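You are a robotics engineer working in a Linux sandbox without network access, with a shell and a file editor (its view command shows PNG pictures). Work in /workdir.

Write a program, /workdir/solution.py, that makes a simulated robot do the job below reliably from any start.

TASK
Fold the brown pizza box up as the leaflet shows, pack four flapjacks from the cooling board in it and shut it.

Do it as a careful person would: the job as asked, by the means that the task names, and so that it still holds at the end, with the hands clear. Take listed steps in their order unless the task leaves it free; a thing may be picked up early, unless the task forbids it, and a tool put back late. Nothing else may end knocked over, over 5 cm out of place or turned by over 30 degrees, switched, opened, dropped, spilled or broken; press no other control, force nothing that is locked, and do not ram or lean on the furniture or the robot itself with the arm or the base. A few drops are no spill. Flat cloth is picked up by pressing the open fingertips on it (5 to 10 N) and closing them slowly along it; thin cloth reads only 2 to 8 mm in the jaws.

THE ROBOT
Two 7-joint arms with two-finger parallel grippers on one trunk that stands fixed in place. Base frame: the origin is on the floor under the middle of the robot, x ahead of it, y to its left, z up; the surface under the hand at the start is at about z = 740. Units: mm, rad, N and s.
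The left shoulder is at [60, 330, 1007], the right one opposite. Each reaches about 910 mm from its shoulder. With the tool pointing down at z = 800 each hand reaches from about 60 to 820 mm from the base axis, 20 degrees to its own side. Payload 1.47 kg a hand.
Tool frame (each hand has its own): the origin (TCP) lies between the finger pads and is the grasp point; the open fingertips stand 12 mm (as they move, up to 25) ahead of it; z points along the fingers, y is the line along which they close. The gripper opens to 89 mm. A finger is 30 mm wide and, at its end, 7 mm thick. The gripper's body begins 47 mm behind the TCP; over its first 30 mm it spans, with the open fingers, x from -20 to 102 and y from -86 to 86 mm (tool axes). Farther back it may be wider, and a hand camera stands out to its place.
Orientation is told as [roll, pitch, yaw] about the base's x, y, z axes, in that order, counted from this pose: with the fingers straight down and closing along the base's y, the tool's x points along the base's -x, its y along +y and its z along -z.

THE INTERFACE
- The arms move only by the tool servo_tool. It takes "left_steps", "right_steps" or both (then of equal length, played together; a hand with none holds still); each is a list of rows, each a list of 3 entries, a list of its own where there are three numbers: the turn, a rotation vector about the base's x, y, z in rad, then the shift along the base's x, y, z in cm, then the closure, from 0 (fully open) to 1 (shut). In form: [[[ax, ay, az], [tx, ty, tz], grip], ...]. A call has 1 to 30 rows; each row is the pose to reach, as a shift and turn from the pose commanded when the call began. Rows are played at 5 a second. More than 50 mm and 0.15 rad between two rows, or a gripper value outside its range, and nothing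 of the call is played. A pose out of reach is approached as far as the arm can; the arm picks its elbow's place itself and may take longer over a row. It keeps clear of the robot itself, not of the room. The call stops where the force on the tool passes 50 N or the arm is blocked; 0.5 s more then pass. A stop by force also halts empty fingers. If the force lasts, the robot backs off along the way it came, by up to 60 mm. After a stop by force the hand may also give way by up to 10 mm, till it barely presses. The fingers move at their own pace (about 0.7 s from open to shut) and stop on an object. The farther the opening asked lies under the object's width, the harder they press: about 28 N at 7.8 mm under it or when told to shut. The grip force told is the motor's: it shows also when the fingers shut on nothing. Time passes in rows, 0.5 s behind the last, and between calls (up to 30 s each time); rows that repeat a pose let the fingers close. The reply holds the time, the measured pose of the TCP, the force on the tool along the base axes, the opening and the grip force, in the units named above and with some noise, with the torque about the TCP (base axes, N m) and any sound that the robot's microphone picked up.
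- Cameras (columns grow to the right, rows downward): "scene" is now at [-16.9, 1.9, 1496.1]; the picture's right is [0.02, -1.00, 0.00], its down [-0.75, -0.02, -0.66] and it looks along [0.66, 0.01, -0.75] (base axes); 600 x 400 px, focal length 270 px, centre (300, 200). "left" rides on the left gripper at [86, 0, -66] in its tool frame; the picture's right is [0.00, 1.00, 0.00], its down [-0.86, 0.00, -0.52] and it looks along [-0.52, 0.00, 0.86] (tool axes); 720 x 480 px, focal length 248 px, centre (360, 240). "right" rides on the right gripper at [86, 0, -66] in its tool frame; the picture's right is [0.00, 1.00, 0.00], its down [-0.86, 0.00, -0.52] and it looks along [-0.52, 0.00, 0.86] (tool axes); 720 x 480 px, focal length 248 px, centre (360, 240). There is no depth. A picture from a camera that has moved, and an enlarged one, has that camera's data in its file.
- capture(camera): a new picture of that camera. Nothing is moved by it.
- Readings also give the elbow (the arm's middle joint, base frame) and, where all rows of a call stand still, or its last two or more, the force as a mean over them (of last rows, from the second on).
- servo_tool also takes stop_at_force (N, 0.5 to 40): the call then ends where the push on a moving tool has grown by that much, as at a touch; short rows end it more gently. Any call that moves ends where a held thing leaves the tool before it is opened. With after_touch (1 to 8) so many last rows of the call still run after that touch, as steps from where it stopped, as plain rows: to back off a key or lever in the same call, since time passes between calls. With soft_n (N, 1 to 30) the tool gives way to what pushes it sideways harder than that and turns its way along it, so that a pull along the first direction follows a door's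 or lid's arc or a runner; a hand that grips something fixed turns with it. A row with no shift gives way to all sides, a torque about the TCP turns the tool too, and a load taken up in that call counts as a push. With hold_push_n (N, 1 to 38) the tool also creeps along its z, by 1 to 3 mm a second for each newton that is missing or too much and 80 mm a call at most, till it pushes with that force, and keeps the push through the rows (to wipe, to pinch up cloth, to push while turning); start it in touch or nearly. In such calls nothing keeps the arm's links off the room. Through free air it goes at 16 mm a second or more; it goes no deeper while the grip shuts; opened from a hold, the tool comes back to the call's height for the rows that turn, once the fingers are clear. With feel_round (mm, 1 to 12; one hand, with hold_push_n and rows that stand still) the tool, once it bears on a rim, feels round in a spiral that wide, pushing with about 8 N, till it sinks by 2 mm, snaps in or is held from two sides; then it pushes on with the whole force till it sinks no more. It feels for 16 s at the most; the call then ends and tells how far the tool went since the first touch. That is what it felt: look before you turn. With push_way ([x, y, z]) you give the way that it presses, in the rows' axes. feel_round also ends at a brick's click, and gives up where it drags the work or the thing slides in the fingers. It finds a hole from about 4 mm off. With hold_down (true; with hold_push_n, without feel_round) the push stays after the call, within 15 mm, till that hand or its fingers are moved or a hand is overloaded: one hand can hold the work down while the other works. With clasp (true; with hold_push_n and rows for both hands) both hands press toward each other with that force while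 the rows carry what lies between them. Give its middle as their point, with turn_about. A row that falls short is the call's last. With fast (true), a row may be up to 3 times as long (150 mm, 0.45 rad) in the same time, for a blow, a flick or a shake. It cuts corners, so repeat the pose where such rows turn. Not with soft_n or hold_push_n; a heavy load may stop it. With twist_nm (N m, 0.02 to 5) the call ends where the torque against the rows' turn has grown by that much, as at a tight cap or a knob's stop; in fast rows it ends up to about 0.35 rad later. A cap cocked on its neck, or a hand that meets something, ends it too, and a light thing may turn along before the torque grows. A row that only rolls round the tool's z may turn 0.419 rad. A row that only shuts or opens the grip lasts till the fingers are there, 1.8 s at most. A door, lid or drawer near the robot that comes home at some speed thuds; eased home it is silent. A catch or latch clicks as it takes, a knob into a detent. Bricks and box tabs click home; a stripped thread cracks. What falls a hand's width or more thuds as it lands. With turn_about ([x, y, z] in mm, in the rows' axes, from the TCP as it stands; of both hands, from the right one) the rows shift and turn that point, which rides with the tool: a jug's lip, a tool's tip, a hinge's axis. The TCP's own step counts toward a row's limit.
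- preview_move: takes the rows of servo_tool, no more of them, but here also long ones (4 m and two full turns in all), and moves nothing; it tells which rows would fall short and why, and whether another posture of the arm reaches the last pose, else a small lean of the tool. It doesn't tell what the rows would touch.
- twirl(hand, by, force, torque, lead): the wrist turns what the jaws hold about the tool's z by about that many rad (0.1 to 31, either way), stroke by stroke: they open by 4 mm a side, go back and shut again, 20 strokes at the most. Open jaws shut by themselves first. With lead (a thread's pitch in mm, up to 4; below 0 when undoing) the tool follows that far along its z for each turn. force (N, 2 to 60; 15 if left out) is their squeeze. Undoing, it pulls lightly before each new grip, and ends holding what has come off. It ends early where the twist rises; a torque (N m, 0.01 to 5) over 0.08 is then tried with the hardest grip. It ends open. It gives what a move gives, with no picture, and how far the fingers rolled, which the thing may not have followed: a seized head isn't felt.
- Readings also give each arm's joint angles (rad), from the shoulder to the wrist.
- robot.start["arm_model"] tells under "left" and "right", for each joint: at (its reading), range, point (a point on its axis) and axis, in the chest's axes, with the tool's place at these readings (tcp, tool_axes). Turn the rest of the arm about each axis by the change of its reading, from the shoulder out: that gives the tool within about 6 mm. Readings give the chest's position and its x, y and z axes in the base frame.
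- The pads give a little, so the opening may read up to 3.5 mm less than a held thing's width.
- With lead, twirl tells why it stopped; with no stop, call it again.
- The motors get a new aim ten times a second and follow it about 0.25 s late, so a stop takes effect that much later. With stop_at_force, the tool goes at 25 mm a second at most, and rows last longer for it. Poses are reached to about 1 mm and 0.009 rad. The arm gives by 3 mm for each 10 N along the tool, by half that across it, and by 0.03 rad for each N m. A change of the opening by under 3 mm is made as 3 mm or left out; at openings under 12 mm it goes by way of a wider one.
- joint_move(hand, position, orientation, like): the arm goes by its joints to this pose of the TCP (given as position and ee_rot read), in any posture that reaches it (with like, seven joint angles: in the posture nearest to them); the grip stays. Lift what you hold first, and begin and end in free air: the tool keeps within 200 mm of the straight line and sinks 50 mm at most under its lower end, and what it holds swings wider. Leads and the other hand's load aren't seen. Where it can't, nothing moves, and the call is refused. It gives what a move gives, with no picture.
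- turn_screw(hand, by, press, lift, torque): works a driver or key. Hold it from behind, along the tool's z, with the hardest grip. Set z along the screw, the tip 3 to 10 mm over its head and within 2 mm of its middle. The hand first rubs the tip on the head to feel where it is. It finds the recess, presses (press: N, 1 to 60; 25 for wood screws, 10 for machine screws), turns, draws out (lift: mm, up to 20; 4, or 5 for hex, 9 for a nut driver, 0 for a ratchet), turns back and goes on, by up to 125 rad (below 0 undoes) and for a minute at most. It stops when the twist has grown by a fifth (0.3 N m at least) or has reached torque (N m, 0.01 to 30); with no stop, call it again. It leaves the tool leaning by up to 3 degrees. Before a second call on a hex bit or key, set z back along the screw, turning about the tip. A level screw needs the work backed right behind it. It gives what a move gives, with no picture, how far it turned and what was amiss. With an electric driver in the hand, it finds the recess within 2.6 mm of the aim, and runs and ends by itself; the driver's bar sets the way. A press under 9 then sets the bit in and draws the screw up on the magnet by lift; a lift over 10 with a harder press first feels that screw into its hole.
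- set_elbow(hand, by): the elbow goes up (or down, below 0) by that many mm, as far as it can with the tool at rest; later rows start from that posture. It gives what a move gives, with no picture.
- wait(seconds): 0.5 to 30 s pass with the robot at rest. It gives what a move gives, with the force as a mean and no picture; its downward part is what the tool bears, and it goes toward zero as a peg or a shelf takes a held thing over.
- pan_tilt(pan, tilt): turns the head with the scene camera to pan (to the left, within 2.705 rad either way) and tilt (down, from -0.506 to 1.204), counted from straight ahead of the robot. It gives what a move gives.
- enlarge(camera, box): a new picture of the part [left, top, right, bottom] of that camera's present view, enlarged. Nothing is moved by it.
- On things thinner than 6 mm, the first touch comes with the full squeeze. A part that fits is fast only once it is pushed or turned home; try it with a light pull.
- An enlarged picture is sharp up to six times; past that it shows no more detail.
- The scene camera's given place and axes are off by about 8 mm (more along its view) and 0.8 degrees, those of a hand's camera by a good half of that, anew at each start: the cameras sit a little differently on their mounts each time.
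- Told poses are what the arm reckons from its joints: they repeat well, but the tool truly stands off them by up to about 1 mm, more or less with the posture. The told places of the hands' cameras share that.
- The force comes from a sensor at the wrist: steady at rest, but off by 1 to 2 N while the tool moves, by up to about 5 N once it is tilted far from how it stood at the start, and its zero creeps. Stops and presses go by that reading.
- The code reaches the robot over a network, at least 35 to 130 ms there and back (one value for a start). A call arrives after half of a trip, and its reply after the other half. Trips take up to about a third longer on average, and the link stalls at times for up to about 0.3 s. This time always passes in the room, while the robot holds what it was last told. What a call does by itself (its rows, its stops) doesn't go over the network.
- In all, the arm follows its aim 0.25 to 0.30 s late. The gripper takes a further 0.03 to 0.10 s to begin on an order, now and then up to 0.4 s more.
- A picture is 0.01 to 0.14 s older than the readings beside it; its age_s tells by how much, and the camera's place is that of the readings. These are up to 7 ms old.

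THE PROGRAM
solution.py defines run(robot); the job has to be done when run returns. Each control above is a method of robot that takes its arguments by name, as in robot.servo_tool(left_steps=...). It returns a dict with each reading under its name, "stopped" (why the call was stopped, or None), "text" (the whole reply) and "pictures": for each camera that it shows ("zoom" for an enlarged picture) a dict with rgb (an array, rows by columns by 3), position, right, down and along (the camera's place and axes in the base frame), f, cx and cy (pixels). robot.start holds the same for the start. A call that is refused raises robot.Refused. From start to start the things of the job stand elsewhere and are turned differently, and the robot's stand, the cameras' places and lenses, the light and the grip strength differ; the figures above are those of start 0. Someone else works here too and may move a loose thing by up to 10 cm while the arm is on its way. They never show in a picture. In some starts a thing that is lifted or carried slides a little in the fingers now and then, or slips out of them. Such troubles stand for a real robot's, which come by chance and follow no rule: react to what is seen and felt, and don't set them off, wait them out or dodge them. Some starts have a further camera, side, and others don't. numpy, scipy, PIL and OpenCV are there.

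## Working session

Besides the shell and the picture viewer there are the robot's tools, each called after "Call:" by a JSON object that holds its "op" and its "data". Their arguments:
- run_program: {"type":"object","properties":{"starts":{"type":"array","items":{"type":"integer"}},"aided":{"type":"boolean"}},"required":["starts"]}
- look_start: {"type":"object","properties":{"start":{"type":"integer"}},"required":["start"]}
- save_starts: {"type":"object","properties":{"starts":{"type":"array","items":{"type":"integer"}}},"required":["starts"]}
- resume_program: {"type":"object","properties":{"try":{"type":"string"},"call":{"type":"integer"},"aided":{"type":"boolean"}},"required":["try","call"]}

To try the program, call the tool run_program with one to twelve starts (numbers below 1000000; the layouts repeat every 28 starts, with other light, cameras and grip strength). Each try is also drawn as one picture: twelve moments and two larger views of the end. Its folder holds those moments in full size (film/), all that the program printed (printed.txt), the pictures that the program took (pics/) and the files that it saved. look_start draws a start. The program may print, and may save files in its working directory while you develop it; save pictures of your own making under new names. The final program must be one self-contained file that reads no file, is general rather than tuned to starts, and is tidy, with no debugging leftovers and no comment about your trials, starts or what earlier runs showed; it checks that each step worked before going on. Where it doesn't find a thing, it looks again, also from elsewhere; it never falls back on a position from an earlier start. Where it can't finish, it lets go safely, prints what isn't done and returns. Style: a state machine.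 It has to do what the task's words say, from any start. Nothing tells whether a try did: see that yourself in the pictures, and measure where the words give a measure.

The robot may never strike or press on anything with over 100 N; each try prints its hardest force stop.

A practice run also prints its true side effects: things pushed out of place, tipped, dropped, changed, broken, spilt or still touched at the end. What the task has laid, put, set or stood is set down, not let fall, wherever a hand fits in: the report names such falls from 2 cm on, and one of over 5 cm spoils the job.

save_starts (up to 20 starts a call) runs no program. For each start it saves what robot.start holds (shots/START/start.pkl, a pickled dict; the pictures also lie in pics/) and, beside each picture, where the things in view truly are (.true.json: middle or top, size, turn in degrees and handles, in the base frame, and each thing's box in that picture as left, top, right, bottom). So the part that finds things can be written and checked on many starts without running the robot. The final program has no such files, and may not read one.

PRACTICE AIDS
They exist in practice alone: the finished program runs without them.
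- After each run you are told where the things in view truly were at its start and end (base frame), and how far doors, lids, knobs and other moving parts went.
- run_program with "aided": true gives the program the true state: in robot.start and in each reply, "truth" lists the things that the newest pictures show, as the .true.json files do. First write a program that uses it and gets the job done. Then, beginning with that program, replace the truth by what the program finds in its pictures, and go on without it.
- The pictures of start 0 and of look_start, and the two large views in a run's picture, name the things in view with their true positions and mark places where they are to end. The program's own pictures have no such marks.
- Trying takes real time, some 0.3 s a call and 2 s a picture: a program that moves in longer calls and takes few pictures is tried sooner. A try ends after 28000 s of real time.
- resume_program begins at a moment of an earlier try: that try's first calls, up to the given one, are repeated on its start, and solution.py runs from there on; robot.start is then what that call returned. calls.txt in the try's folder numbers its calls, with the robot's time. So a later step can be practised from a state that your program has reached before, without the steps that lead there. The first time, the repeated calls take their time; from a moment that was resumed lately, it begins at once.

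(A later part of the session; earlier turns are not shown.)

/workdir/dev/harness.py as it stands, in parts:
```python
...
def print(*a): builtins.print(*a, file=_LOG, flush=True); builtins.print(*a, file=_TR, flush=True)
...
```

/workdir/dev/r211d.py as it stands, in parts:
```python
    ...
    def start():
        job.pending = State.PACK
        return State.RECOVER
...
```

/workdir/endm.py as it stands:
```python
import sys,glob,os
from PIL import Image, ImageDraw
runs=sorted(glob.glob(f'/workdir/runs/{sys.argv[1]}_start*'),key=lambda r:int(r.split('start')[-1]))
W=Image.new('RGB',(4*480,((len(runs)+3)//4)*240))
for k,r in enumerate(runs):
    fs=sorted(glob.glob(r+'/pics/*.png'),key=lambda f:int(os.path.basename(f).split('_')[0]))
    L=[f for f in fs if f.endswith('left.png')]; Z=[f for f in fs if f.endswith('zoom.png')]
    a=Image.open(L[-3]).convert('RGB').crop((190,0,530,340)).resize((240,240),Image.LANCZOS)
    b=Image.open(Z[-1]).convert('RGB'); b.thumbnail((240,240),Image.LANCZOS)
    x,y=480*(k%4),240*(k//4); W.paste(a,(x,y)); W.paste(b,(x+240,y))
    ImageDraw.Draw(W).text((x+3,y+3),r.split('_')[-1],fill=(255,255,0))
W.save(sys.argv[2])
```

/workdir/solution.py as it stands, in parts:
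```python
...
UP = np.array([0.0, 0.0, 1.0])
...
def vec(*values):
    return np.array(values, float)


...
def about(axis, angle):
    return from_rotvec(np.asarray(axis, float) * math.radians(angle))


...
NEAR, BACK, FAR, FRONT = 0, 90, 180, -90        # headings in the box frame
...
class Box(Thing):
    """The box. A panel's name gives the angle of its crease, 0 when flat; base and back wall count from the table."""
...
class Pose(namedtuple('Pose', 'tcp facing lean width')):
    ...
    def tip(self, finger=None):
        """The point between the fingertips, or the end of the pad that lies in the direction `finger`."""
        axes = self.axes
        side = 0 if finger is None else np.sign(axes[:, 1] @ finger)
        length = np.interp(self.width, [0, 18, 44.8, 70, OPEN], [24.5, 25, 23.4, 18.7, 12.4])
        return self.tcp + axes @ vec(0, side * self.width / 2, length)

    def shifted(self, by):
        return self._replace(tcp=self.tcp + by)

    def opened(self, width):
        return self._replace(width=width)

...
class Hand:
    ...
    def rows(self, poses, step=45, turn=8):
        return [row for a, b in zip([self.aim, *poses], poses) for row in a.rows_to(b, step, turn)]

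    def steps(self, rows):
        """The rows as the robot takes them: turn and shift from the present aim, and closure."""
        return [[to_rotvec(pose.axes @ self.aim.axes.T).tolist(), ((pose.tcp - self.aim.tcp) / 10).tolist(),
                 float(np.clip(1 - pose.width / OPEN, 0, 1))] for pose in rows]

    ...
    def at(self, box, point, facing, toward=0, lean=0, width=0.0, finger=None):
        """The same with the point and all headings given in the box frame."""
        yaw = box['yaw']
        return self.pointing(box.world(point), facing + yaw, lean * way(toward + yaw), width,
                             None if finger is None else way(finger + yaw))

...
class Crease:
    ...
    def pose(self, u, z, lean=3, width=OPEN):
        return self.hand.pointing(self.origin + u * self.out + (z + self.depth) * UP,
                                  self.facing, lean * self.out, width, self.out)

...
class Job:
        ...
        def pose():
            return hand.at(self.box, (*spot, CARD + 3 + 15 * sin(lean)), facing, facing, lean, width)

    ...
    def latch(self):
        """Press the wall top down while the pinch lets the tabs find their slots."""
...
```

Call:
{"op": "run_program", "data": {"starts": [231,232,233,234,235,236,237,238,240,241,242,249]}}

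```text
start 231: the program ran to its end; ended at 816 s after 467 calls; force stops 0; side effects: none; picture: runs/089_start231/film.png
truly, at the start (base frame, mm): brown pizza box middle [474.0, -252.0, 741.0], turned -137.0 degrees; flapjack middle [606.0, 12.0, 759.0], turned 151.0 degrees; brown pizza box inside top [476.0, -254.0, 743.0], turned -137.0 degrees; flapjack middle [677.0, 148.0, 759.0], turned 149.0 degrees; flapjack middle [691.0, 228.0, 759.0], turned 155.0 degrees; flapjack middle [620.0, 91.0, 759.0], turned 159.0 degrees; brown pizza box front wall middle [406.0, -178.0, 741.0], turned to -0.0 degrees (shut 90.0, open 0.0); brown pizza box wall top middle [388.0, -158.0, 741.0], turned to -0.0 degrees (shut 90.0, open 0.0); brown pizza box inner wall middle [369.0, -138.0, 741.0], turned to 0.0 degrees (shut 90.0, open 0.0); brown pizza box left front ear middle [483.0, -106.0, 741.0], turned to -0.0 degrees (shut 90.0, open 0.0); brown pizza box left side middle [552.0, -181.0, 741.0], turned to -0.0 degrees (shut 90.0, open 0.0); brown pizza box right front ear middle [327.0, -249.0, 741.0], turned to -0.0 degrees (shut 90.0, open 0.0); brown pizza box right side middle [397.0, -324.0, 741.0], turned to 0.0 degrees (shut 90.0, open 0.0); brown pizza box back wall middle [543.0, -326.0, 741.0], turned to -0.0 degrees (shut 90.0, open 0.0); brown pizza box left back ear middle [620.0, -255.0, 741.0], turned to 0.0 degrees (shut 90.0, open 0.0); brown pizza box right back ear middle [465.0, -398.0, 741.0], turned to 0.0 degrees (shut 90.0, open 0.0)
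truly, at the end (base frame, mm): brown pizza box middle [505.0, -126.0, 741.0], turned 179.0 degrees; brown pizza box inside top [505.0, -128.0, 743.0], turned 179.0 degrees; brown pizza box right back ear middle [448.0, -198.0, 766.0], turned to 90.4 degrees (shut 90.0, open 0.0); brown pizza box back wall middle [503.0, -203.0, 766.0], turned to 87.6 degrees (shut 90.0, open 0.0); brown pizza box right lid wing middle [430.0, -128.0, 770.0], turned to 96.8 degrees (shut 90.0, open 0.0); brown pizza box lid middle [505.0, -133.0, 788.0], turned to 93.3 degrees (shut 90.0, open 0.0)
truly, parts that move: brown pizza box front wall turns from 90 (shut) to 0 (open) degrees: -0 at the start, -0 to 91.6 on the way, 89.4 at the end; brown pizza box wall top turns from 90 (shut) to 0 (open) degrees: -0 at the start, -0.1 to 88.4 on the way, 83.4 at the end; brown pizza box inner wall turns from 90 (shut) to 0 (open) degrees: 0 at the start, 0 to 109.8 on the way, 95.7 at the end; brown pizza box left front ear turns from 90 (shut) to 0 (open) degrees: -0 at the start, -27.9 to 148.1 on the way, 89.6 at the end; brown pizza box left side turns from 90 (shut) to 0 (open) degrees: -0 at the start, -0 to 146.7 on the way, 89.5 at the end; brown pizza box right front ear turns from 90 (shut) to 0 (open) degrees: -0 at the start, -26.8 to 145.6 on the way, 89.6 at the end; brown pizza box right side turns from 90 (shut) to 0 (open) degrees: 0 at the start, 0 to 145.7 on the way, 89.4 at the end; brown pizza box back wall turns from 90 (shut) to 0 (open) degrees: -0 at the start, -0.3 to 90.6 on the way, 87.6 at the end
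While finding the flat box: the views of the blank do not agree.
The box is folded, packed and shut.

start 232: the program ran to its end; ended at 707 s after 400 calls; force stops 0; side effects: none; picture: runs/089_start232/film.png
truly, at the start (base frame, mm): brown pizza box middle [567.0, -76.0, 741.0], turned 142.0 degrees; flapjack middle [707.0, 151.0, 759.0], turned -134.0 degrees; brown pizza box inside top [566.0, -78.0, 743.0], turned 142.0 degrees; flapjack middle [594.0, 255.0, 759.0], turned -136.0 degrees; flapjack middle [634.0, 185.0, 759.0], turned -126.0 degrees; flapjack middle [521.0, 289.0, 759.0], turned -130.0 degrees; brown pizza box right back ear middle [422.0, -92.0, 741.0], turned to 0.0 degrees (shut 90.0, open 0.0); brown pizza box back wall middle [505.0, -156.0, 741.0], turned to -0.0 degrees (shut 90.0, open 0.0); brown pizza box right side middle [483.0, -12.0, 741.0], turned to -0.0 degrees (shut 90.0, open 0.0); brown pizza box right lid wing middle [370.0, -176.0, 741.0], turned to 0.0 degrees (shut 90.0, open 0.0); brown pizza box lid middle [447.0, -232.0, 741.0], turned to 0.0 degrees (shut 90.0, open 0.0); brown pizza box right front ear middle [545.0, 69.0, 741.0], turned to -0.0 degrees (shut 90.0, open 0.0); brown pizza box left back ear middle [589.0, -220.0, 741.0], turned to 0.0 degrees (shut 90.0, open 0.0); brown pizza box front wall middle [628.0, 3.0, 741.0], turned to -0.0 degrees (shut 90.0, open 0.0); brown pizza box left side middle [650.0, -141.0, 741.0], turned to -0.0 degrees (shut 90.0, open 0.0); brown pizza box left lid wing middle [521.0, -293.0, 741.0], turned to 0.0 degrees (shut 90.0, open 0.0)
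truly, at the end (base frame, mm): brown pizza box middle [507.0, -63.0, 741.0], turned 178.0 degrees; flapjack middle [536.0, -97.0, 752.0], turned -92.0 degrees; brown pizza box inside top [507.0, -65.0, 743.0], turned 178.0 degrees; flapjack middle [538.0, -39.0, 752.0], turned -93.0 degrees; flapjack middle [478.0, -37.0, 752.0], turned -93.0 degrees; brown pizza box right back ear middle [449.0, -134.0, 766.0], turned to 89.8 degrees (shut 90.0, open 0.0)
truly, parts that move: brown pizza box right back ear turns from 90 (shut) to 0 (open) degrees: 0 at the start, -27.9 to 159.1 on the way, 89.8 at the end; brown pizza box back wall turns from 90 (shut) to 0 (open) degrees: -0 at the start, -1.4 to 90.6 on the way, 87.6 at the end; brown pizza box right side turns from 90 (shut) to 0 (open) degrees: -0 at the start, -0 to 146.4 on the way, 89.4 at the end; brown pizza box right lid wing turns from 90 (shut) to 0 (open) degrees: 0 at the start, 0 to 161.9 on the way, 96.6 at the end; brown pizza box lid turns from 90 (shut) to 0 (open) degrees: 0 at the start, -3.7 to 93.3 on the way, 93.3 at the end; brown pizza box right front ear turns from 90 (shut) to 0 (open) degrees: -0 at the start, -27.9 to 143.3 on the way, 89.6 at the end; brown pizza box left back ear turns from 90 (shut) to 0 (open) degrees: 0 at the start, -27.9 to 160.8 on the way, 90.8 at the end; brown pizza box front wall turns from 90 (shut) to 0 (open) degrees: -0 at the start, -0 to 92.2 on the way, 89.5 at the end
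The box is folded, packed and shut.

start 233: the program ran to its end; ended at 701 s after 400 calls; force stops 0; side effects: none; picture: runs/089_start233/film.png
truly, at the start (base frame, mm): brown pizza box middle [573.0, 17.0, 741.0], turned -173.0 degrees; flapjack middle [697.0, 242.0, 759.0], turned -115.0 degrees; brown pizza box inside top [573.0, 15.0, 743.0], turned -173.0 degrees; flapjack middle [775.0, 223.0, 759.0], turned -122.0 degrees; flapjack middle [643.0, 302.0, 759.0], turned -125.0 degrees; flapjack middle [565.0, 321.0, 759.0], turned -118.0 degrees; brown pizza box right side middle [468.0, 4.0, 741.0], turned to -0.0 degrees (shut 90.0, open 0.0); brown pizza box right back ear middle [481.0, -96.0, 741.0], turned to 0.0 degrees (shut 90.0, open 0.0); brown pizza box back wall middle [585.0, -83.0, 741.0], turned to -0.0 degrees (shut 90.0, open 0.0); brown pizza box right front ear middle [455.0, 105.0, 741.0], turned to -0.0 degrees (shut 90.0, open 0.0); brown pizza box right lid wing middle [503.0, -193.0, 741.0], turned to 0.0 degrees (shut 90.0, open 0.0); brown pizza box front wall middle [560.0, 117.0, 741.0], turned to -0.0 degrees (shut 90.0, open 0.0); brown pizza box lid middle [597.0, -178.0, 741.0], turned to 0.0 degrees (shut 90.0, open 0.0); brown pizza box wall top middle [557.0, 144.0, 741.0], turned to -0.0 degrees (shut 90.0, open 0.0); brown pizza box left side middle [678.0, 30.0, 741.0], turned to -0.0 degrees (shut 90.0, open 0.0); brown pizza box left back ear middle [690.0, -70.0, 741.0], turned to 0.0 degrees (shut 90.0, open 0.0)
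truly, at the end (base frame, mm): brown pizza box middle [510.0, -63.0, 741.0], turned -179.0 degrees; brown pizza box inside top [510.0, -64.0, 743.0], turned -179.0 degrees; brown pizza box right back ear middle [458.0, -137.0, 766.0], turned to 90.3 degrees (shut 90.0, open 0.0)
truly, parts that move: brown pizza box right side turns from 90 (shut) to 0 (open) degrees: -0 at the start, -0 to 150.5 on the way, 89.8 at the end; brown pizza box right back ear turns from 90 (shut) to 0 (open) degrees: 0 at the start, -43.7 to 159.4 on the way, 90.3 at the end; brown pizza box back wall turns from 90 (shut) to 0 (open) degrees: -0 at the start, -1 to 90.6 on the way, 87.6 at the end; brown pizza box right front ear turns from 90 (shut) to 0 (open) degrees: -0 at the start, -43.8 to 144.5 on the way, 89.6 at the end; brown pizza box right lid wing turns from 90 (shut) to 0 (open) degrees: 0 at the start, 0 to 169.8 on the way, 101.3 at the end; brown pizza box front wall turns from 90 (shut) to 0 (open) degrees: -0 at the start, -0 to 91.5 on the way, 89.4 at the end; brown pizza box lid turns from 90 (shut) to 0 (open) degrees: 0 at the start, -3.7 to 93.7 on the way, 93.7 at the end; brown pizza box wall top turns from 90 (shut) to 0 (open) degrees: -0 at the start, -0 to 90.2 on the way, 86.8 at the end
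The box is folded, packed and shut.

start 234: the program ran to its end; ended at 755 s after 406 calls; force stops 0; side effects: none; picture: runs/089_start234/film.png
truly, at the start (base frame, mm): brown pizza box middle [537.0, -81.0, 741.0], turned 156.0 degrees; flapjack middle [480.0, 200.0, 759.0], turned -41.0 degrees; brown pizza box inside top [537.0, -82.0, 743.0], turned 156.0 degrees; flapjack middle [586.0, 311.0, 759.0], turned -38.0 degrees; flapjack middle [622.0, 383.0, 759.0], turned -45.0 degrees; flapjack middle [516.0, 272.0, 759.0], turned -48.0 degrees; cooling board middle [551.0, 291.0, 745.0], turned -44.0 degrees; brown pizza box right side middle [441.0, -38.0, 741.0], turned to -0.0 degrees (shut 90.0, open 0.0); brown pizza box right back ear middle [400.0, -129.0, 741.0], turned to 0.0 degrees (shut 90.0, open 0.0); brown pizza box right front ear middle [483.0, 56.0, 741.0], turned to -0.0 degrees (shut 90.0, open 0.0); brown pizza box back wall middle [496.0, -173.0, 741.0], turned to -0.0 degrees (shut 90.0, open 0.0); brown pizza box front wall middle [578.0, 11.0, 741.0], turned to -0.0 degrees (shut 90.0, open 0.0); brown pizza box right lid wing middle [369.0, -224.0, 741.0], turned to 0.0 degrees (shut 90.0, open 0.0); brown pizza box wall top middle [589.0, 36.0, 741.0], turned to -0.0 degrees (shut 90.0, open 0.0); brown pizza box inner wall middle [600.0, 61.0, 741.0], turned to 0.0 degrees (shut 90.0, open 0.0); brown pizza box lid middle [457.0, -260.0, 741.0], turned to 0.0 degrees (shut 90.0, open 0.0)
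truly, at the end (base frame, mm): brown pizza box middle [531.0, -68.0, 741.0], turned 179.0 degrees; brown pizza box inside top [531.0, -70.0, 743.0], turned 179.0 degrees; cooling board middle [551.0, 291.0, 745.0], turned -44.0 degrees; brown pizza box right back ear middle [474.0, -140.0, 766.0], turned to 90.7 degrees (shut 90.0, open 0.0)
truly, parts that move: brown pizza box right side turns from 90 (shut) to 0 (open) degrees: -0 at the start, -0 to 146.4 on the way, 89.6 at the end; brown pizza box right back ear turns from 90 (shut) to 0 (open) degrees: 0 at the start, -27.9 to 160.5 on the way, 90.7 at the end; brown pizza box right front ear turns from 90 (shut) to 0 (open) degrees: -0 at the start, -27.9 to 145.5 on the way, 89.6 at the end; brown pizza box back wall turns from 90 (shut) to 0 (open) degrees: -0 at the start, -1.2 to 90.5 on the way, 87.6 at the end; brown pizza box front wall turns from 90 (shut) to 0 (open) degrees: -0 at the start, -0 to 92 on the way, 89.4 at the end; brown pizza box right lid wing turns from 90 (shut) to 0 (open) degrees: 0 at the start, 0 to 161.9 on the way, 96.6 at the end; brown pizza box wall top turns from 90 (shut) to 0 (open) degrees: -0 at the start, -0.1 to 90 on the way, 83.9 at the end; brown pizza box inner wall turns from 90 (shut) to 0 (open) degrees: 0 at the start, 0 to 109.4 on the way, 95.2 at the end
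The box is folded, packed and shut.

start 235: the program ran to its end; ended at 738 s after 434 calls; force stops 0; side effects: none; picture: runs/089_start235/film.png
truly, at the start (base frame, mm): brown pizza box middle [484.0, -180.0, 741.0], turned -138.0 degrees; flapjack middle [633.0, 208.0, 759.0], turned 108.0 degrees; brown pizza box inside top [485.0, -181.0, 743.0], turned -138.0 degrees; flapjack middle [416.0, 124.0, 759.0], turned 104.0 degrees; flapjack middle [565.0, 164.0, 759.0], turned 101.0 degrees; flapjack middle [484.0, 167.0, 759.0], turned 111.0 degrees; brown pizza box front wall middle [416.0, -106.0, 741.0], turned to -0.0 degrees (shut 90.0, open 0.0); brown pizza box wall top middle [397.0, -85.0, 741.0], turned to -0.0 degrees (shut 90.0, open 0.0); brown pizza box inner wall middle [379.0, -65.0, 741.0], turned to 0.0 degrees (shut 90.0, open 0.0); brown pizza box right front ear middle [337.0, -175.0, 741.0], turned to -0.0 degrees (shut 90.0, open 0.0); brown pizza box left front ear middle [493.0, -33.0, 741.0], turned to -0.0 degrees (shut 90.0, open 0.0); brown pizza box right side middle [406.0, -251.0, 741.0], turned to 0.0 degrees (shut 90.0, open 0.0); brown pizza box left side middle [562.0, -109.0, 741.0], turned to -0.0 degrees (shut 90.0, open 0.0); cooling board middle [525.0, 166.0, 745.0], turned 105.0 degrees; brown pizza box back wall middle [552.0, -255.0, 741.0], turned to -0.0 degrees (shut 90.0, open 0.0); brown pizza box right back ear middle [473.0, -325.0, 741.0], turned to 0.0 degrees (shut 90.0, open 0.0)
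truly, at the end (base frame, mm): brown pizza box middle [499.0, -48.0, 741.0], turned 179.0 degrees; brown pizza box inside top [499.0, -49.0, 743.0], turned 179.0 degrees
truly, parts that move: brown pizza box front wall turns from 90 (shut) to 0 (open) degrees: -0 at the start, -0 to 92.1 on the way, 89.4 at the end; brown pizza box wall top turns from 90 (shut) to 0 (open) degrees: -0 at the start, -0.1 to 89.8 on the way, 83.4 at the end; brown pizza box inner wall turns from 90 (shut) to 0 (open) degrees: 0 at the start, 0 to 109.9 on the way, 95.7 at the end; brown pizza box right front ear turns from 90 (shut) to 0 (open) degrees: -0 at the start, -27.9 to 144.8 on the way, 89.6 at the end; brown pizza box left front ear turns from 90 (shut) to 0 (open) degrees: -0 at the start, -27.9 to 143.3 on the way, 89.6 at the end; brown pizza box right side turns from 90 (shut) to 0 (open) degrees: 0 at the start, 0 to 146.5 on the way, 89.5 at the end; brown pizza box left side turns from 90 (shut) to 0 (open) degrees: -0 at the start, -0 to 146.6 on the way, 89.5 at the end; brown pizza box back wall turns from 90 (shut) to 0 (open) degrees: -0 at the start, -1 to 90.6 on the way, 87.6 at the end
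The box is folded, packed and shut.

start 236: the program ran to its end; ended at 771 s after 466 calls; force stops 0; side effects: none; picture: runs/089_start236/film.png
truly, at the start (base frame, mm): brown pizza box middle [549.0, -170.0, 741.0], turned 101.0 degrees; flapjack middle [576.0, 151.0, 759.0], turned 177.0 degrees; brown pizza box inside top [547.0, -170.0, 743.0], turned 101.0 degrees; flapjack middle [560.0, 383.0, 759.0], turned -179.0 degrees; flapjack middle [581.0, 305.0, 759.0], turned 174.0 degrees; flapjack middle [554.0, 229.0, 759.0], turned -176.0 degrees; brown pizza box right back ear middle [430.0, -86.0, 741.0], turned to 0.0 degrees (shut 90.0, open 0.0); brown pizza box back wall middle [450.0, -190.0, 741.0], turned to -0.0 degrees (shut 90.0, open 0.0); brown pizza box right side middle [528.0, -66.0, 741.0], turned to -0.0 degrees (shut 90.0, open 0.0); brown pizza box right lid wing middle [335.0, -115.0, 741.0], turned to 0.0 degrees (shut 90.0, open 0.0); brown pizza box lid middle [357.0, -208.0, 741.0], turned to -0.0 degrees (shut 90.0, open 0.0); brown pizza box left back ear middle [471.0, -293.0, 741.0], turned to 0.0 degrees (shut 90.0, open 0.0); brown pizza box right front ear middle [629.0, -46.0, 741.0], turned to -0.0 degrees (shut 90.0, open 0.0); brown pizza box left side middle [570.0, -273.0, 741.0], turned to -0.0 degrees (shut 90.0, open 0.0); brown pizza box front wall middle [648.0, -150.0, 741.0], turned to -0.0 degrees (shut 90.0, open 0.0); brown pizza box left lid wing middle [372.0, -302.0, 741.0], turned to 0.0 degrees (shut 90.0, open 0.0)
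truly, at the end (base frame, mm): brown pizza box middle [504.0, -49.0, 741.0], turned -180.0 degrees; brown pizza box inside top [504.0, -51.0, 743.0], turned -180.0 degrees; cooling board middle [564.0, 245.0, 745.0], turned -179.0 degrees
truly, parts that move: brown pizza box right back ear turns from 90 (shut) to 0 (open) degrees: 0 at the start, -27.9 to 156.9 on the way, 89.6 at the end; brown pizza box back wall turns from 90 (shut) to 0 (open) degrees: -0 at the start, -0.7 to 90.5 on the way, 87.5 at the end; brown pizza box right side turns from 90 (shut) to 0 (open) degrees: -0 at the start, -0 to 146.7 on the way, 89.4 at the end; brown pizza box right lid wing turns from 90 (shut) to 0 (open) degrees: 0 at the start, 0 to 162.4 on the way, 96.6 at the end; brown pizza box lid turns from 90 (shut) to 0 (open) degrees: -0 at the start, -2.9 to 92.8 on the way, 92.8 at the end; brown pizza box left back ear turns from 90 (shut) to 0 (open) degrees: 0 at the start, -27.3 to 161.9 on the way, 90 at the end; brown pizza box right front ear turns from 90 (shut) to 0 (open) degrees: -0 at the start, -27.9 to 143.6 on the way, 89.6 at the end; brown pizza box left side turns from 90 (shut) to 0 (open) degrees: -0 at the start, -0 to 146 on the way, 89.5 at the end
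The box is folded, packed and shut.

start 237: the program ran to its end; ended at 870 s after 503 calls; force stops 0; side effects: none; picture: runs/089_start237/film.png
truly, at the start (base frame, mm): brown pizza box middle [634.0, -69.0, 741.0], turned 115.0 degrees; flapjack middle [577.0, 316.0, 759.0], turned -15.0 degrees; brown pizza box inside top [633.0, -70.0, 743.0], turned 115.0 degrees; flapjack middle [527.0, 252.0, 759.0], turned -25.0 degrees; flapjack middle [581.0, 396.0, 759.0], turned -22.0 degrees; flapjack middle [522.0, 172.0, 759.0], turned -18.0 degrees; brown pizza box right back ear middle [499.0, -16.0, 741.0], turned to 0.0 degrees (shut 90.0, open 0.0); brown pizza box right lid wing middle [413.0, -68.0, 741.0], turned to 0.0 degrees (shut 90.0, open 0.0); cooling board middle [552.0, 284.0, 745.0], turned -21.0 degrees; brown pizza box back wall middle [543.0, -112.0, 741.0], turned to -0.0 degrees (shut 90.0, open 0.0); brown pizza box lid middle [457.0, -153.0, 741.0], turned to -0.0 degrees (shut 90.0, open 0.0); brown pizza box right side middle [589.0, 27.0, 741.0], turned to 0.0 degrees (shut 90.0, open 0.0); brown pizza box lid flap middle [375.0, -192.0, 741.0], turned to -0.0 degrees (shut 90.0, open 0.0); brown pizza box left lid wing middle [495.0, -240.0, 741.0], turned to 0.0 degrees (shut 90.0, open 0.0); brown pizza box left back ear middle [589.0, -207.0, 741.0], turned to 0.0 degrees (shut 90.0, open 0.0); brown pizza box left side middle [680.0, -164.0, 741.0], turned to -0.0 degrees (shut 90.0, open 0.0)
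truly, at the end (base frame, mm): brown pizza box middle [513.0, -73.0, 741.0], turned 178.0 degrees; brown pizza box inside top [512.0, -75.0, 743.0], turned 178.0 degrees; cooling board middle [551.0, 283.0, 745.0], turned -21.0 degrees; brown pizza box right back ear middle [456.0, -144.0, 766.0], turned to 91.3 degrees (shut 90.0, open 0.0); brown pizza box back wall middle [510.0, -151.0, 766.0], turned to 87.7 degrees (shut 90.0, open 0.0)
truly, parts that move: brown pizza box right back ear turns from 90 (shut) to 0 (open) degrees: 0 at the start, -36.1 to 160.7 on the way, 91.3 at the end; brown pizza box right lid wing turns from 90 (shut) to 0 (open) degrees: 0 at the start, 0 to 165.3 on the way, 98.1 at the end; brown pizza box back wall turns from 90 (shut) to 0 (open) degrees: -0 at the start, -1.1 to 90.6 on the way, 87.7 at the end; brown pizza box lid turns from 90 (shut) to 0 (open) degrees: -0 at the start, -3.7 to 94.4 on the way, 94.4 at the end; brown pizza box right side turns from 90 (shut) to 0 (open) degrees: 0 at the start, 0 to 148.6 on the way, 89.6 at the end; brown pizza box lid flap turns from 90 (shut) to 0 (open) degrees: -0 at the start, -0 to 113.5 on the way, 85.4 at the end; brown pizza box left lid wing turns from 90 (shut) to 0 (open) degrees: 0 at the start, -0.1 to 162.2 on the way, 96.7 at the end; brown pizza box left back ear turns from 90 (shut) to 0 (open) degrees: 0 at the start, -27.9 to 159.4 on the way, 91.4 at the end
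While folding the lid's wings and flap: the flap stands at only 31 degrees.
The box is folded, packed and shut.

start 238: the program ran to its end; ended at 723 s after 416 calls; force stops 0; side effects: none; picture: runs/089_start238/film.png
truly, at the start (base frame, mm): brown pizza box middle [593.0, -144.0, 741.0], turned -169.0 degrees; flapjack middle [492.0, 199.0, 759.0], turned -35.0 degrees; brown pizza box inside top [593.0, -146.0, 743.0], turned -169.0 degrees; flapjack middle [553.0, 253.0, 759.0], turned -25.0 degrees; flapjack middle [572.0, 331.0, 759.0], turned -33.0 degrees; flapjack middle [473.0, 121.0, 759.0], turned -29.0 degrees; brown pizza box right side middle [489.0, -165.0, 741.0], turned to -0.0 degrees (shut 90.0, open 0.0); brown pizza box right back ear middle [509.0, -263.0, 741.0], turned to 0.0 degrees (shut 90.0, open 0.0); brown pizza box right front ear middle [470.0, -64.0, 741.0], turned to -0.0 degrees (shut 90.0, open 0.0); brown pizza box back wall middle [613.0, -243.0, 741.0], turned to -0.0 degrees (shut 90.0, open 0.0); brown pizza box front wall middle [573.0, -45.0, 741.0], turned to -0.0 degrees (shut 90.0, open 0.0); brown pizza box wall top middle [568.0, -19.0, 741.0], turned to -0.0 degrees (shut 90.0, open 0.0); brown pizza box inner wall middle [563.0, 8.0, 741.0], turned to 0.0 degrees (shut 90.0, open 0.0); cooling board middle [522.0, 226.0, 745.0], turned -31.0 degrees; brown pizza box right lid wing middle [538.0, -358.0, 741.0], turned to 0.0 degrees (shut 90.0, open 0.0); brown pizza box left side middle [697.0, -124.0, 741.0], turned to -0.0 degrees (shut 90.0, open 0.0)
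truly, at the end (base frame, mm): brown pizza box middle [500.0, -48.0, 741.0], turned 179.0 degrees; flapjack middle [529.0, -79.0, 752.0], turned 89.0 degrees; brown pizza box inside top [500.0, -49.0, 743.0], turned 179.0 degrees; flapjack middle [468.0, -79.0, 752.0], turned 88.0 degrees; flapjack middle [530.0, -20.0, 752.0], turned 89.0 degrees; flapjack middle [470.0, -17.0, 752.0], turned 88.0 degrees; cooling board middle [522.0, 226.0, 745.0], turned -31.0 degrees
truly, parts that move: brown pizza box right side turns from 90 (shut) to 0 (open) degrees: -0 at the start, -0 to 146.5 on the way, 89.5 at the end; brown pizza box right back ear turns from 90 (shut) to 0 (open) degrees: 0 at the start, -27.9 to 160.8 on the way, 91.1 at the end; brown pizza box right front ear turns from 90 (shut) to 0 (open) degrees: -0 at the start, -27.9 to 144.4 on the way, 89.6 at the end; brown pizza box back wall turns from 90 (shut) to 0 (open) degrees: -0 at the start, -0.9 to 90.6 on the way, 87.6 at the end; brown pizza box front wall turns from 90 (shut) to 0 (open) degrees: -0 at the start, -0 to 92.2 on the way, 89.4 at the end; brown pizza box wall top turns from 90 (shut) to 0 (open) degrees: -0 at the start, -0.1 to 90.4 on the way, 83.5 at the end; brown pizza box inner wall turns from 90 (shut) to 0 (open) degrees: 0 at the start, 0 to 109.6 on the way, 95.6 at the end; brown pizza box right lid wing turns from 90 (shut) to 0 (open) degrees: 0 at the start, 0 to 162.8 on the way, 95.7 at the end
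The box is folded, packed and shut.

start 240: the program ran to its end; ended at 759 s after 421 calls; force stops 0; side effects: none; picture: runs/089_start240/film.png
truly, at the start (base frame, mm): brown pizza box middle [630.0, -126.0, 741.0], turned 159.0 degrees; flapjack middle [720.0, 334.0, 759.0], turned -173.0 degrees; brown pizza box inside top [629.0, -128.0, 743.0], turned 159.0 degrees; flapjack middle [731.0, 180.0, 759.0], turned -170.0 degrees; flapjack middle [749.0, 259.0, 759.0], turned -180.0 degrees; flapjack middle [761.0, 105.0, 759.0], turned -177.0 degrees; brown pizza box right side middle [531.0, -88.0, 741.0], turned to 0.0 degrees (shut 90.0, open 0.0); brown pizza box right back ear middle [496.0, -182.0, 741.0], turned to 0.0 degrees (shut 90.0, open 0.0); brown pizza box right front ear middle [568.0, 7.0, 741.0], turned to -0.0 degrees (shut 90.0, open 0.0); brown pizza box right lid wing middle [469.0, -278.0, 741.0], turned to 0.0 degrees (shut 90.0, open 0.0); brown pizza box back wall middle [594.0, -220.0, 741.0], turned to -0.0 degrees (shut 90.0, open 0.0); brown pizza box lid middle [559.0, -310.0, 741.0], turned to -0.0 degrees (shut 90.0, open 0.0); brown pizza box front wall middle [666.0, -32.0, 741.0], turned to -0.0 degrees (shut 90.0, open 0.0); brown pizza box wall top middle [676.0, -7.0, 741.0], turned to -0.0 degrees (shut 90.0, open 0.0); brown pizza box inner wall middle [686.0, 18.0, 741.0], turned to 0.0 degrees (shut 90.0, open 0.0); brown pizza box left side middle [729.0, -164.0, 741.0], turned to -0.0 degrees (shut 90.0, open 0.0)
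truly, at the end (base frame, mm): brown pizza box middle [560.0, -53.0, 741.0], turned -178.0 degrees; brown pizza box inside top [560.0, -55.0, 743.0], turned -178.0 degrees
truly, parts that move: brown pizza box right side turns from 90 (shut) to 0 (open) degrees: 0 at the start, 0 to 152.8 on the way, 90.1 at the end; brown pizza box right back ear turns from 90 (shut) to 0 (open) degrees: 0 at the start, -52.4 to 159.4 on the way, 91.6 at the end; brown pizza box right front ear turns from 90 (shut) to 0 (open) degrees: -0 at the start, -52.4 to 147.1 on the way, 89.6 at the end; brown pizza box right lid wing turns from 90 (shut) to 0 (open) degrees: 0 at the start, 0 to 167.3 on the way, 99.8 at the end; brown pizza box back wall turns from 90 (shut) to 0 (open) degrees: -0 at the start, -1.4 to 90.6 on the way, 87.7 at the end; brown pizza box lid turns from 90 (shut) to 0 (open) degrees: -0 at the start, -3.7 to 93.6 on the way, 93.6 at the end; brown pizza box front wall turns from 90 (shut) to 0 (open) degrees: -0 at the start, -0 to 91 on the way, 89.4 at the end; brown pizza box wall top turns from 90 (shut) to 0 (open) degrees: -0 at the start, -0.1 to 95.2 on the way, 85.9 at the end
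The box is folded, packed and shut.

start 241: the program ran to its end; ended at 884 s after 570 calls; force stops 0; side effects: none; picture: runs/089_start241/film.png
truly, at the start (base frame, mm): brown pizza box middle [653.0, -151.0, 741.0], turned 6.0 degrees; flapjack middle [612.0, 266.0, 759.0], turned -100.0 degrees; brown pizza box inside top [653.0, -149.0, 743.0], turned 6.0 degrees; flapjack middle [763.0, 233.0, 759.0], turned -96.0 degrees; flapjack middle [692.0, 273.0, 759.0], turned -106.0 degrees; flapjack middle [843.0, 240.0, 759.0], turned -104.0 degrees; brown pizza box left side middle [548.0, -161.0, 741.0], turned to -0.0 degrees (shut 90.0, open 0.0); brown pizza box left back ear middle [538.0, -62.0, 741.0], turned to 0.0 degrees (shut 90.0, open 0.0); brown pizza box left front ear middle [558.0, -263.0, 741.0], turned to -0.0 degrees (shut 90.0, open 0.0); brown pizza box lid flap middle [624.0, 135.0, 741.0], turned to 0.0 degrees (shut 90.0, open 0.0); brown pizza box left lid wing middle [538.0, 38.0, 741.0], turned to 0.0 degrees (shut 90.0, open 0.0); brown pizza box back wall middle [643.0, -50.0, 741.0], turned to -0.0 degrees (shut 90.0, open 0.0); cooling board middle [727.0, 253.0, 745.0], turned -102.0 degrees; brown pizza box front wall middle [663.0, -251.0, 741.0], turned to -0.0 degrees (shut 90.0, open 0.0); brown pizza box wall top middle [666.0, -278.0, 741.0], turned to -0.0 degrees (shut 90.0, open 0.0); brown pizza box lid middle [633.0, 45.0, 741.0], turned to 0.0 degrees (shut 90.0, open 0.0)
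truly, at the end (base frame, mm): brown pizza box middle [553.0, -43.0, 741.0], turned 179.0 degrees; brown pizza box inside top [553.0, -45.0, 743.0], turned 179.0 degrees
truly, parts that move: brown pizza box left side turns from 90 (shut) to 0 (open) degrees: -0 at the start, -0 to 146.7 on the way, 89.5 at the end; brown pizza box left back ear turns from 90 (shut) to 0 (open) degrees: 0 at the start, -27.9 to 159.2 on the way, 91.3 at the end; brown pizza box left front ear turns from 90 (shut) to 0 (open) degrees: -0 at the start, -27.9 to 142.8 on the way, 89.6 at the end; brown pizza box lid flap turns from 90 (shut) to 0 (open) degrees: 0 at the start, 0 to 119.3 on the way, 86.1 at the end; brown pizza box left lid wing turns from 90 (shut) to 0 (open) degrees: 0 at the start, -0.2 to 162.2 on the way, 96.6 at the end; brown pizza box back wall turns from 90 (shut) to 0 (open) degrees: -0 at the start, -1.1 to 90.6 on the way, 87.7 at the end; brown pizza box front wall turns from 90 (shut) to 0 (open) degrees: -0 at the start, -0 to 91.4 on the way, 89.4 at the end; brown pizza box wall top turns from 90 (shut) to 0 (open) degrees: -0 at the start, -0.1 to 88.9 on the way, 83.7 at the end
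While folding the sides up: the box is not where it was.
The box is folded, packed and shut.

start 242: the program ran to its end; ended at 803 s after 447 calls; force stops 0; side effects: none; picture: runs/089_start242/film.png
truly, at the start (base frame, mm): brown pizza box middle [620.0, 19.0, 741.0], turned 176.0 degrees; flapjack middle [803.0, 283.0, 759.0], turned -121.0 degrees; brown pizza box inside top [620.0, 17.0, 743.0], turned 176.0 degrees; flapjack middle [724.0, 301.0, 759.0], turned -114.0 degrees; flapjack middle [590.0, 377.0, 759.0], turned -117.0 degrees; flapjack middle [669.0, 360.0, 759.0], turned -124.0 degrees; brown pizza box right back ear middle [508.0, -74.0, 741.0], turned to 0.0 degrees (shut 90.0, open 0.0); brown pizza box right side middle [514.0, 26.0, 741.0], turned to -0.0 degrees (shut 90.0, open 0.0); brown pizza box right lid wing middle [511.0, -174.0, 741.0], turned to 0.0 degrees (shut 90.0, open 0.0); brown pizza box back wall middle [613.0, -82.0, 741.0], turned to -0.0 degrees (shut 90.0, open 0.0); brown pizza box right front ear middle [521.0, 128.0, 741.0], turned to -0.0 degrees (shut 90.0, open 0.0); brown pizza box lid middle [607.0, -177.0, 741.0], turned to 0.0 degrees (shut 90.0, open 0.0); brown pizza box front wall middle [627.0, 119.0, 741.0], turned to -0.0 degrees (shut 90.0, open 0.0); cooling board middle [696.0, 330.0, 745.0], turned -120.0 degrees; brown pizza box wall top middle [628.0, 147.0, 741.0], turned to -0.0 degrees (shut 90.0, open 0.0); brown pizza box inner wall middle [630.0, 173.0, 741.0], turned to 0.0 degrees (shut 90.0, open 0.0)
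truly, at the end (base frame, mm): brown pizza box middle [560.0, -69.0, 741.0], turned -179.0 degrees; brown pizza box inside top [560.0, -71.0, 743.0], turned -179.0 degrees
truly, parts that move: brown pizza box right back ear turns from 90 (shut) to 0 (open) degrees: 0 at the start, -27.9 to 162.6 on the way, 90.4 at the end; brown pizza box right side turns from 90 (shut) to 0 (open) degrees: -0 at the start, -0 to 146.7 on the way, 89.5 at the end; brown pizza box right lid wing turns from 90 (shut) to 0 (open) degrees: 0 at the start, 0 to 166.6 on the way, 99.4 at the end; brown pizza box back wall turns from 90 (shut) to 0 (open) degrees: -0 at the start, -1.2 to 90.6 on the way, 87.5 at the end; brown pizza box right front ear turns from 90 (shut) to 0 (open) degrees: -0 at the start, -27.9 to 146.5 on the way, 89.6 at the end; brown pizza box lid turns from 90 (shut) to 0 (open) degrees: 0 at the start, -3.7 to 92.7 on the way, 92.7 at the end; brown pizza box front wall turns from 90 (shut) to 0 (open) degrees: -0 at the start, -0 to 91.8 on the way, 89.4 at the end; brown pizza box wall top turns from 90 (shut) to 0 (open) degrees: -0 at the start, -0 to 90.5 on the way, 87 at the end
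While packing the four flapjacks: the flapjack has slipped out.
The box is folded, packed and shut.

start 249: the program ran to its end; ended at 731 s after 427 calls; force stops 0; side effects: none; picture: runs/089_start249/film.png
truly, at the start (base frame, mm): brown pizza box middle [577.0, -100.0, 741.0], turned 159.0 degrees; flapjack middle [571.0, 300.0, 759.0], turned 87.0 degrees; brown pizza box inside top [576.0, -101.0, 743.0], turned 159.0 degrees; flapjack middle [491.0, 289.0, 759.0], turned 79.0 degrees; flapjack middle [643.0, 264.0, 759.0], turned 77.0 degrees; flapjack middle [723.0, 275.0, 759.0], turned 83.0 degrees; brown pizza box right side middle [478.0, -61.0, 741.0], turned to -0.0 degrees (shut 90.0, open 0.0); brown pizza box right front ear middle [516.0, 34.0, 741.0], turned to -0.0 degrees (shut 90.0, open 0.0); brown pizza box right back ear middle [442.0, -155.0, 741.0], turned to 0.0 degrees (shut 90.0, open 0.0); brown pizza box front wall middle [613.0, -6.0, 741.0], turned to -0.0 degrees (shut 90.0, open 0.0); brown pizza box wall top middle [623.0, 20.0, 741.0], turned to -0.0 degrees (shut 90.0, open 0.0); brown pizza box inner wall middle [633.0, 45.0, 741.0], turned to 0.0 degrees (shut 90.0, open 0.0); brown pizza box back wall middle [540.0, -194.0, 741.0], turned to -0.0 degrees (shut 90.0, open 0.0); cooling board middle [607.0, 282.0, 745.0], turned 81.0 degrees; brown pizza box right lid wing middle [415.0, -251.0, 741.0], turned to 0.0 degrees (shut 90.0, open 0.0); brown pizza box left side middle [675.0, -138.0, 741.0], turned to -0.0 degrees (shut 90.0, open 0.0)
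truly, at the end (base frame, mm): brown pizza box middle [525.0, -51.0, 741.0], turned -180.0 degrees; brown pizza box inside top [525.0, -53.0, 743.0], turned -180.0 degrees; cooling board middle [607.0, 282.0, 745.0], turned 81.0 degrees
truly, parts that move: brown pizza box right side turns from 90 (shut) to 0 (open) degrees: -0 at the start, -0 to 145.6 on the way, 89.6 at the end; brown pizza box right front ear turns from 90 (shut) to 0 (open) degrees: -0 at the start, -26.4 to 145.3 on the way, 89.6 at the end; brown pizza box right back ear turns from 90 (shut) to 0 (open) degrees: 0 at the start, -26.4 to 158.1 on the way, 90.3 at the end; brown pizza box front wall turns from 90 (shut) to 0 (open) degrees: -0 at the start, -0 to 92.1 on the way, 89.6 at the end; brown pizza box wall top turns from 90 (shut) to 0 (open) degrees: -0 at the start, -0.1 to 79.6 on the way, 74.5 at the end; brown pizza box inner wall turns from 90 (shut) to 0 (open) degrees: 0 at the start, 0 to 115.6 on the way, 104.4 at the end; brown pizza box back wall turns from 90 (shut) to 0 (open) degrees: -0 at the start, -0.2 to 90.6 on the way, 87.6 at the end; brown pizza box right lid wing turns from 90 (shut) to 0 (open) degrees: 0 at the start, 0 to 162.2 on the way, 96.8 at the end
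The box is folded, packed and shut.
```

```bash
cd /workdir && md5sum solution.py; python3 endm.py 089 /tmp/x.png; grep -n -E "elbow|preview" runs/089_start*/calls.txt; n=$(grep -n preview runs/089_start249/calls.txt | head -1 | cut -d: -f1); sed -n "$((n-8)),$((n+26))p" runs/089_start249/calls.txt | tr '\n' ';'
```

```text
802cb4dc189465fe46847d443da7a20a  solution.py
runs/089_start231/calls.txt:197:197 317.4 s preview_move
runs/089_start232/calls.txt:154:154 265.9 s preview_move
runs/089_start233/calls.txt:154:154 258.6 s preview_move
runs/089_start234/calls.txt:154:154 267.8 s preview_move
runs/089_start235/calls.txt:171:171 280.4 s preview_move
runs/089_start236/calls.txt:201:201 301.1 s preview_move
runs/089_start237/calls.txt:211:211 321.8 s preview_move
runs/089_start238/calls.txt:156:156 261.0 s preview_move
runs/089_start240/calls.txt:155:155 268.4 s preview_move
runs/089_start241/calls.txt:311:311 422.0 s preview_move
runs/089_start242/calls.txt:154:154 264.2 s preview_move
runs/089_start249/calls.txt:160:160 271.8 s preview_move
152 253.7 s capture;153 255.2 s servo_tool;154 258.3 s servo_tool;155 261.1 s servo_tool;156 266.0 s servo_tool;157 268.0 s servo_tool;158 269.9 s servo_tool;159 271.7 s servo_tool;160 271.8 s preview_move;161 275.4 s servo_tool;162 276.6 s servo_tool;163 277.4 s servo_tool;164 278.3 s servo_tool;165 279.9 s servo_tool;166 281.4 s servo_tool;167 283.0 s servo_tool;168 284.6 s servo_tool;169 286.0 s servo_tool;170 287.7 s servo_tool;171 288.9 s servo_tool;172 290.7 s servo_tool;173 292.6 s servo_tool;174 294.2 s servo_tool;175 294.3 s capture;176 294.5 s capture;177 296.9 s servo_tool;178 298.7 s servo_tool;179 298.8 s capture;180 298.9 s capture;181 300.6 s servo_tool;182 302.6 s servo_tool;183 304.6 s servo_tool;184 306.1 s joint_move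;185 308.5 s servo_tool;186 310.2 s servo_tool;
```

View /tmp/x.png

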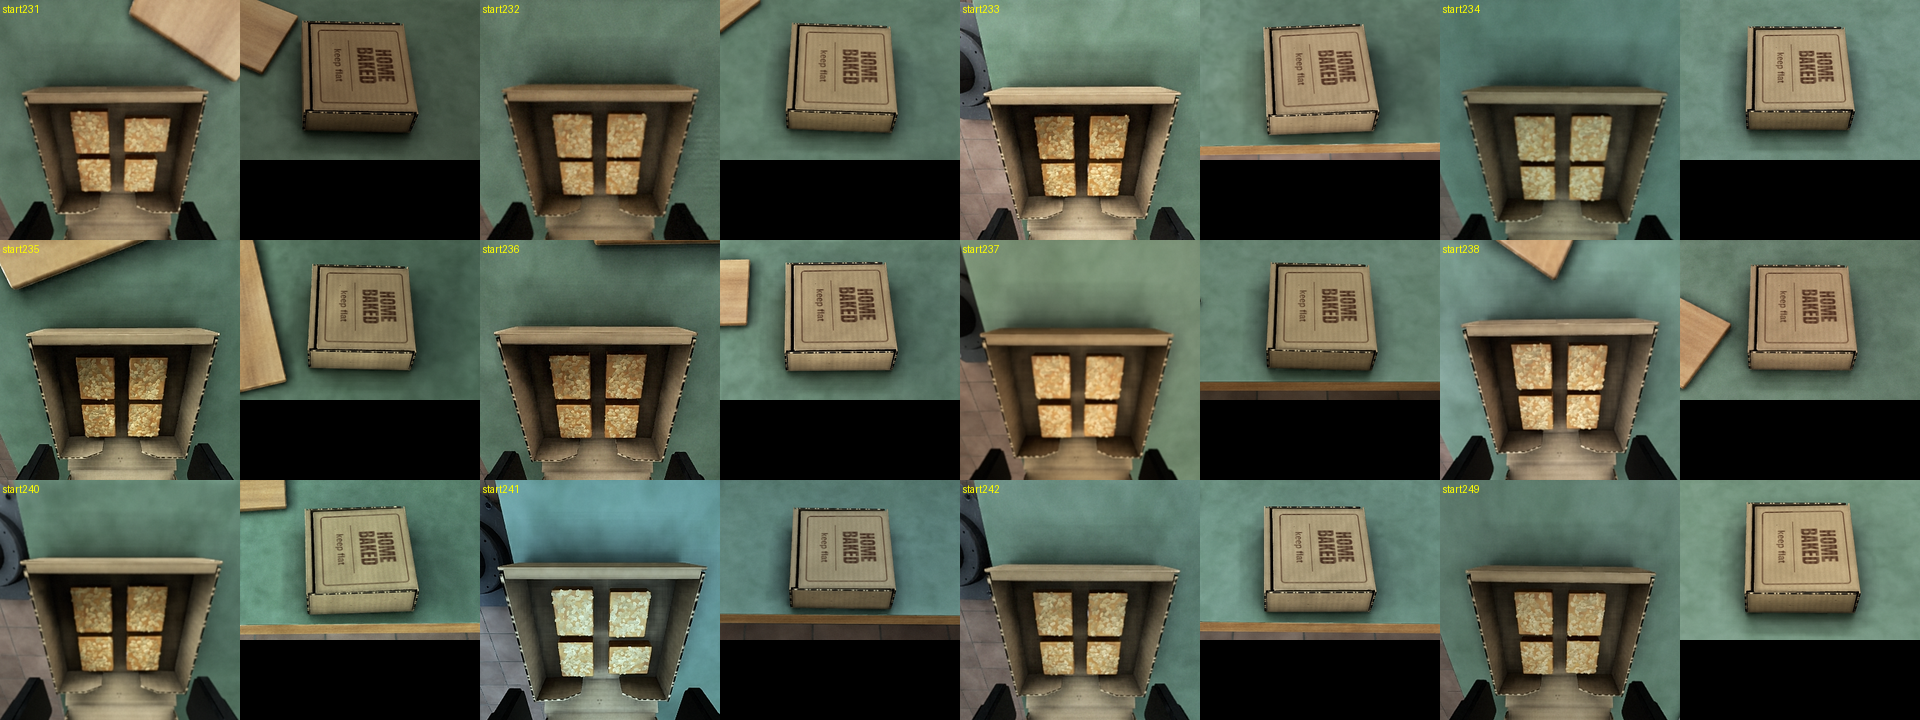

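```bash
cd /workdir && for s in 231 232 233 234 235 236 237 238 240 241 242 249; do n=$(grep -n preview runs/089_start$s/calls.txt | head -1 | cut -d: -f1); echo -n "$s presses: "; sed -n "$((n+1)),$((n+4))p" runs/089_start$s/calls.txt | awk 'NR>1{printf "%.1f ", $2-p} {p=$2} END{print ""}'; done
cat > dev/p3.py <<'E'


def run(robot):
    job = Job(robot); arms = job.arms; right, left = job.right, job.left
    yaw = left.pose.facing - FAR
    x, y, _ = left.pose.tip() - about(UP, yaw) @ vec(0, -70.3, 0)
    job.box = Box(x=x + DX, y=y + DY, yaw=yaw)
    print('box', round(x, 1), round(y, 1), round(yaw, 1), robot.start['right_joint angles'], robot.start['right_elbow'])
    right.aim = right.pose.opened(56); left.aim = left.pose.opened(0)
    for dx, dy in GRID:
        b = Box(x=x + dx, y=y + dy, yaw=yaw); out = []
        way_in = [right.at(b, p, BACK, NEAR, 40) for p in ((70, 20, 100), (70, -73, 85), (66, -73, 63))]
        for depth in 0.1, 12, 25, 40:
            t = robot.preview_move(right_steps=right.steps(right.rows([*way_in, way_in[-1].shifted(-depth * UP)])))['text']
            out.append('END' if 'at its end' in t else 'ok' if 'every row' in t else t[:90])
        print(dx, dy, out)
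    read = arms.read
    def reading(r):
        read(r); print(r['right_position'], r['right_joint angles'], r['right_elbow'], r['right_force'], 'clicks', arms.clicks, r['stopped'], [l[:130] for l in r['text'].split('\n') if 'reach' in l or 'short' in l])
    arms.read = reading
    lift = right.lift_off
    def once(*a): right.lift_off = lift
    right.lift_off = once
    job.latch()
E
python3 - <<'P'
s=open('/workdir/final_088.py').read()+open('/workdir/dev/p3.py').read()+'DX = DY = 0\nGRID = [(0, 0), (0, 3), (0, -3), (3, 0), (-3, 0), (0, 10), (0, -10)]\n'
compile(s,'x','exec'); open('/workdir/solution.py','w').write(s)
P
```

```text
231 presses: 1.8 1.9 1.8 
232 presses: 1.8 1.8 1.8 
233 presses: 1.7 1.8 1.8 
234 presses: 1.9 1.8 1.9 
235 presses: 1.8 1.8 1.8 
236 presses: 1.8 1.8 1.7 
237 presses: 1.8 1.9 1.8 
238 presses: 1.8 1.8 1.8 
240 presses: 1.9 1.8 1.8 
241 presses: 1.8 1.7 1.8 
242 presses: 1.9 1.8 1.8 
249 presses: 1.2 0.8 0.9 
```

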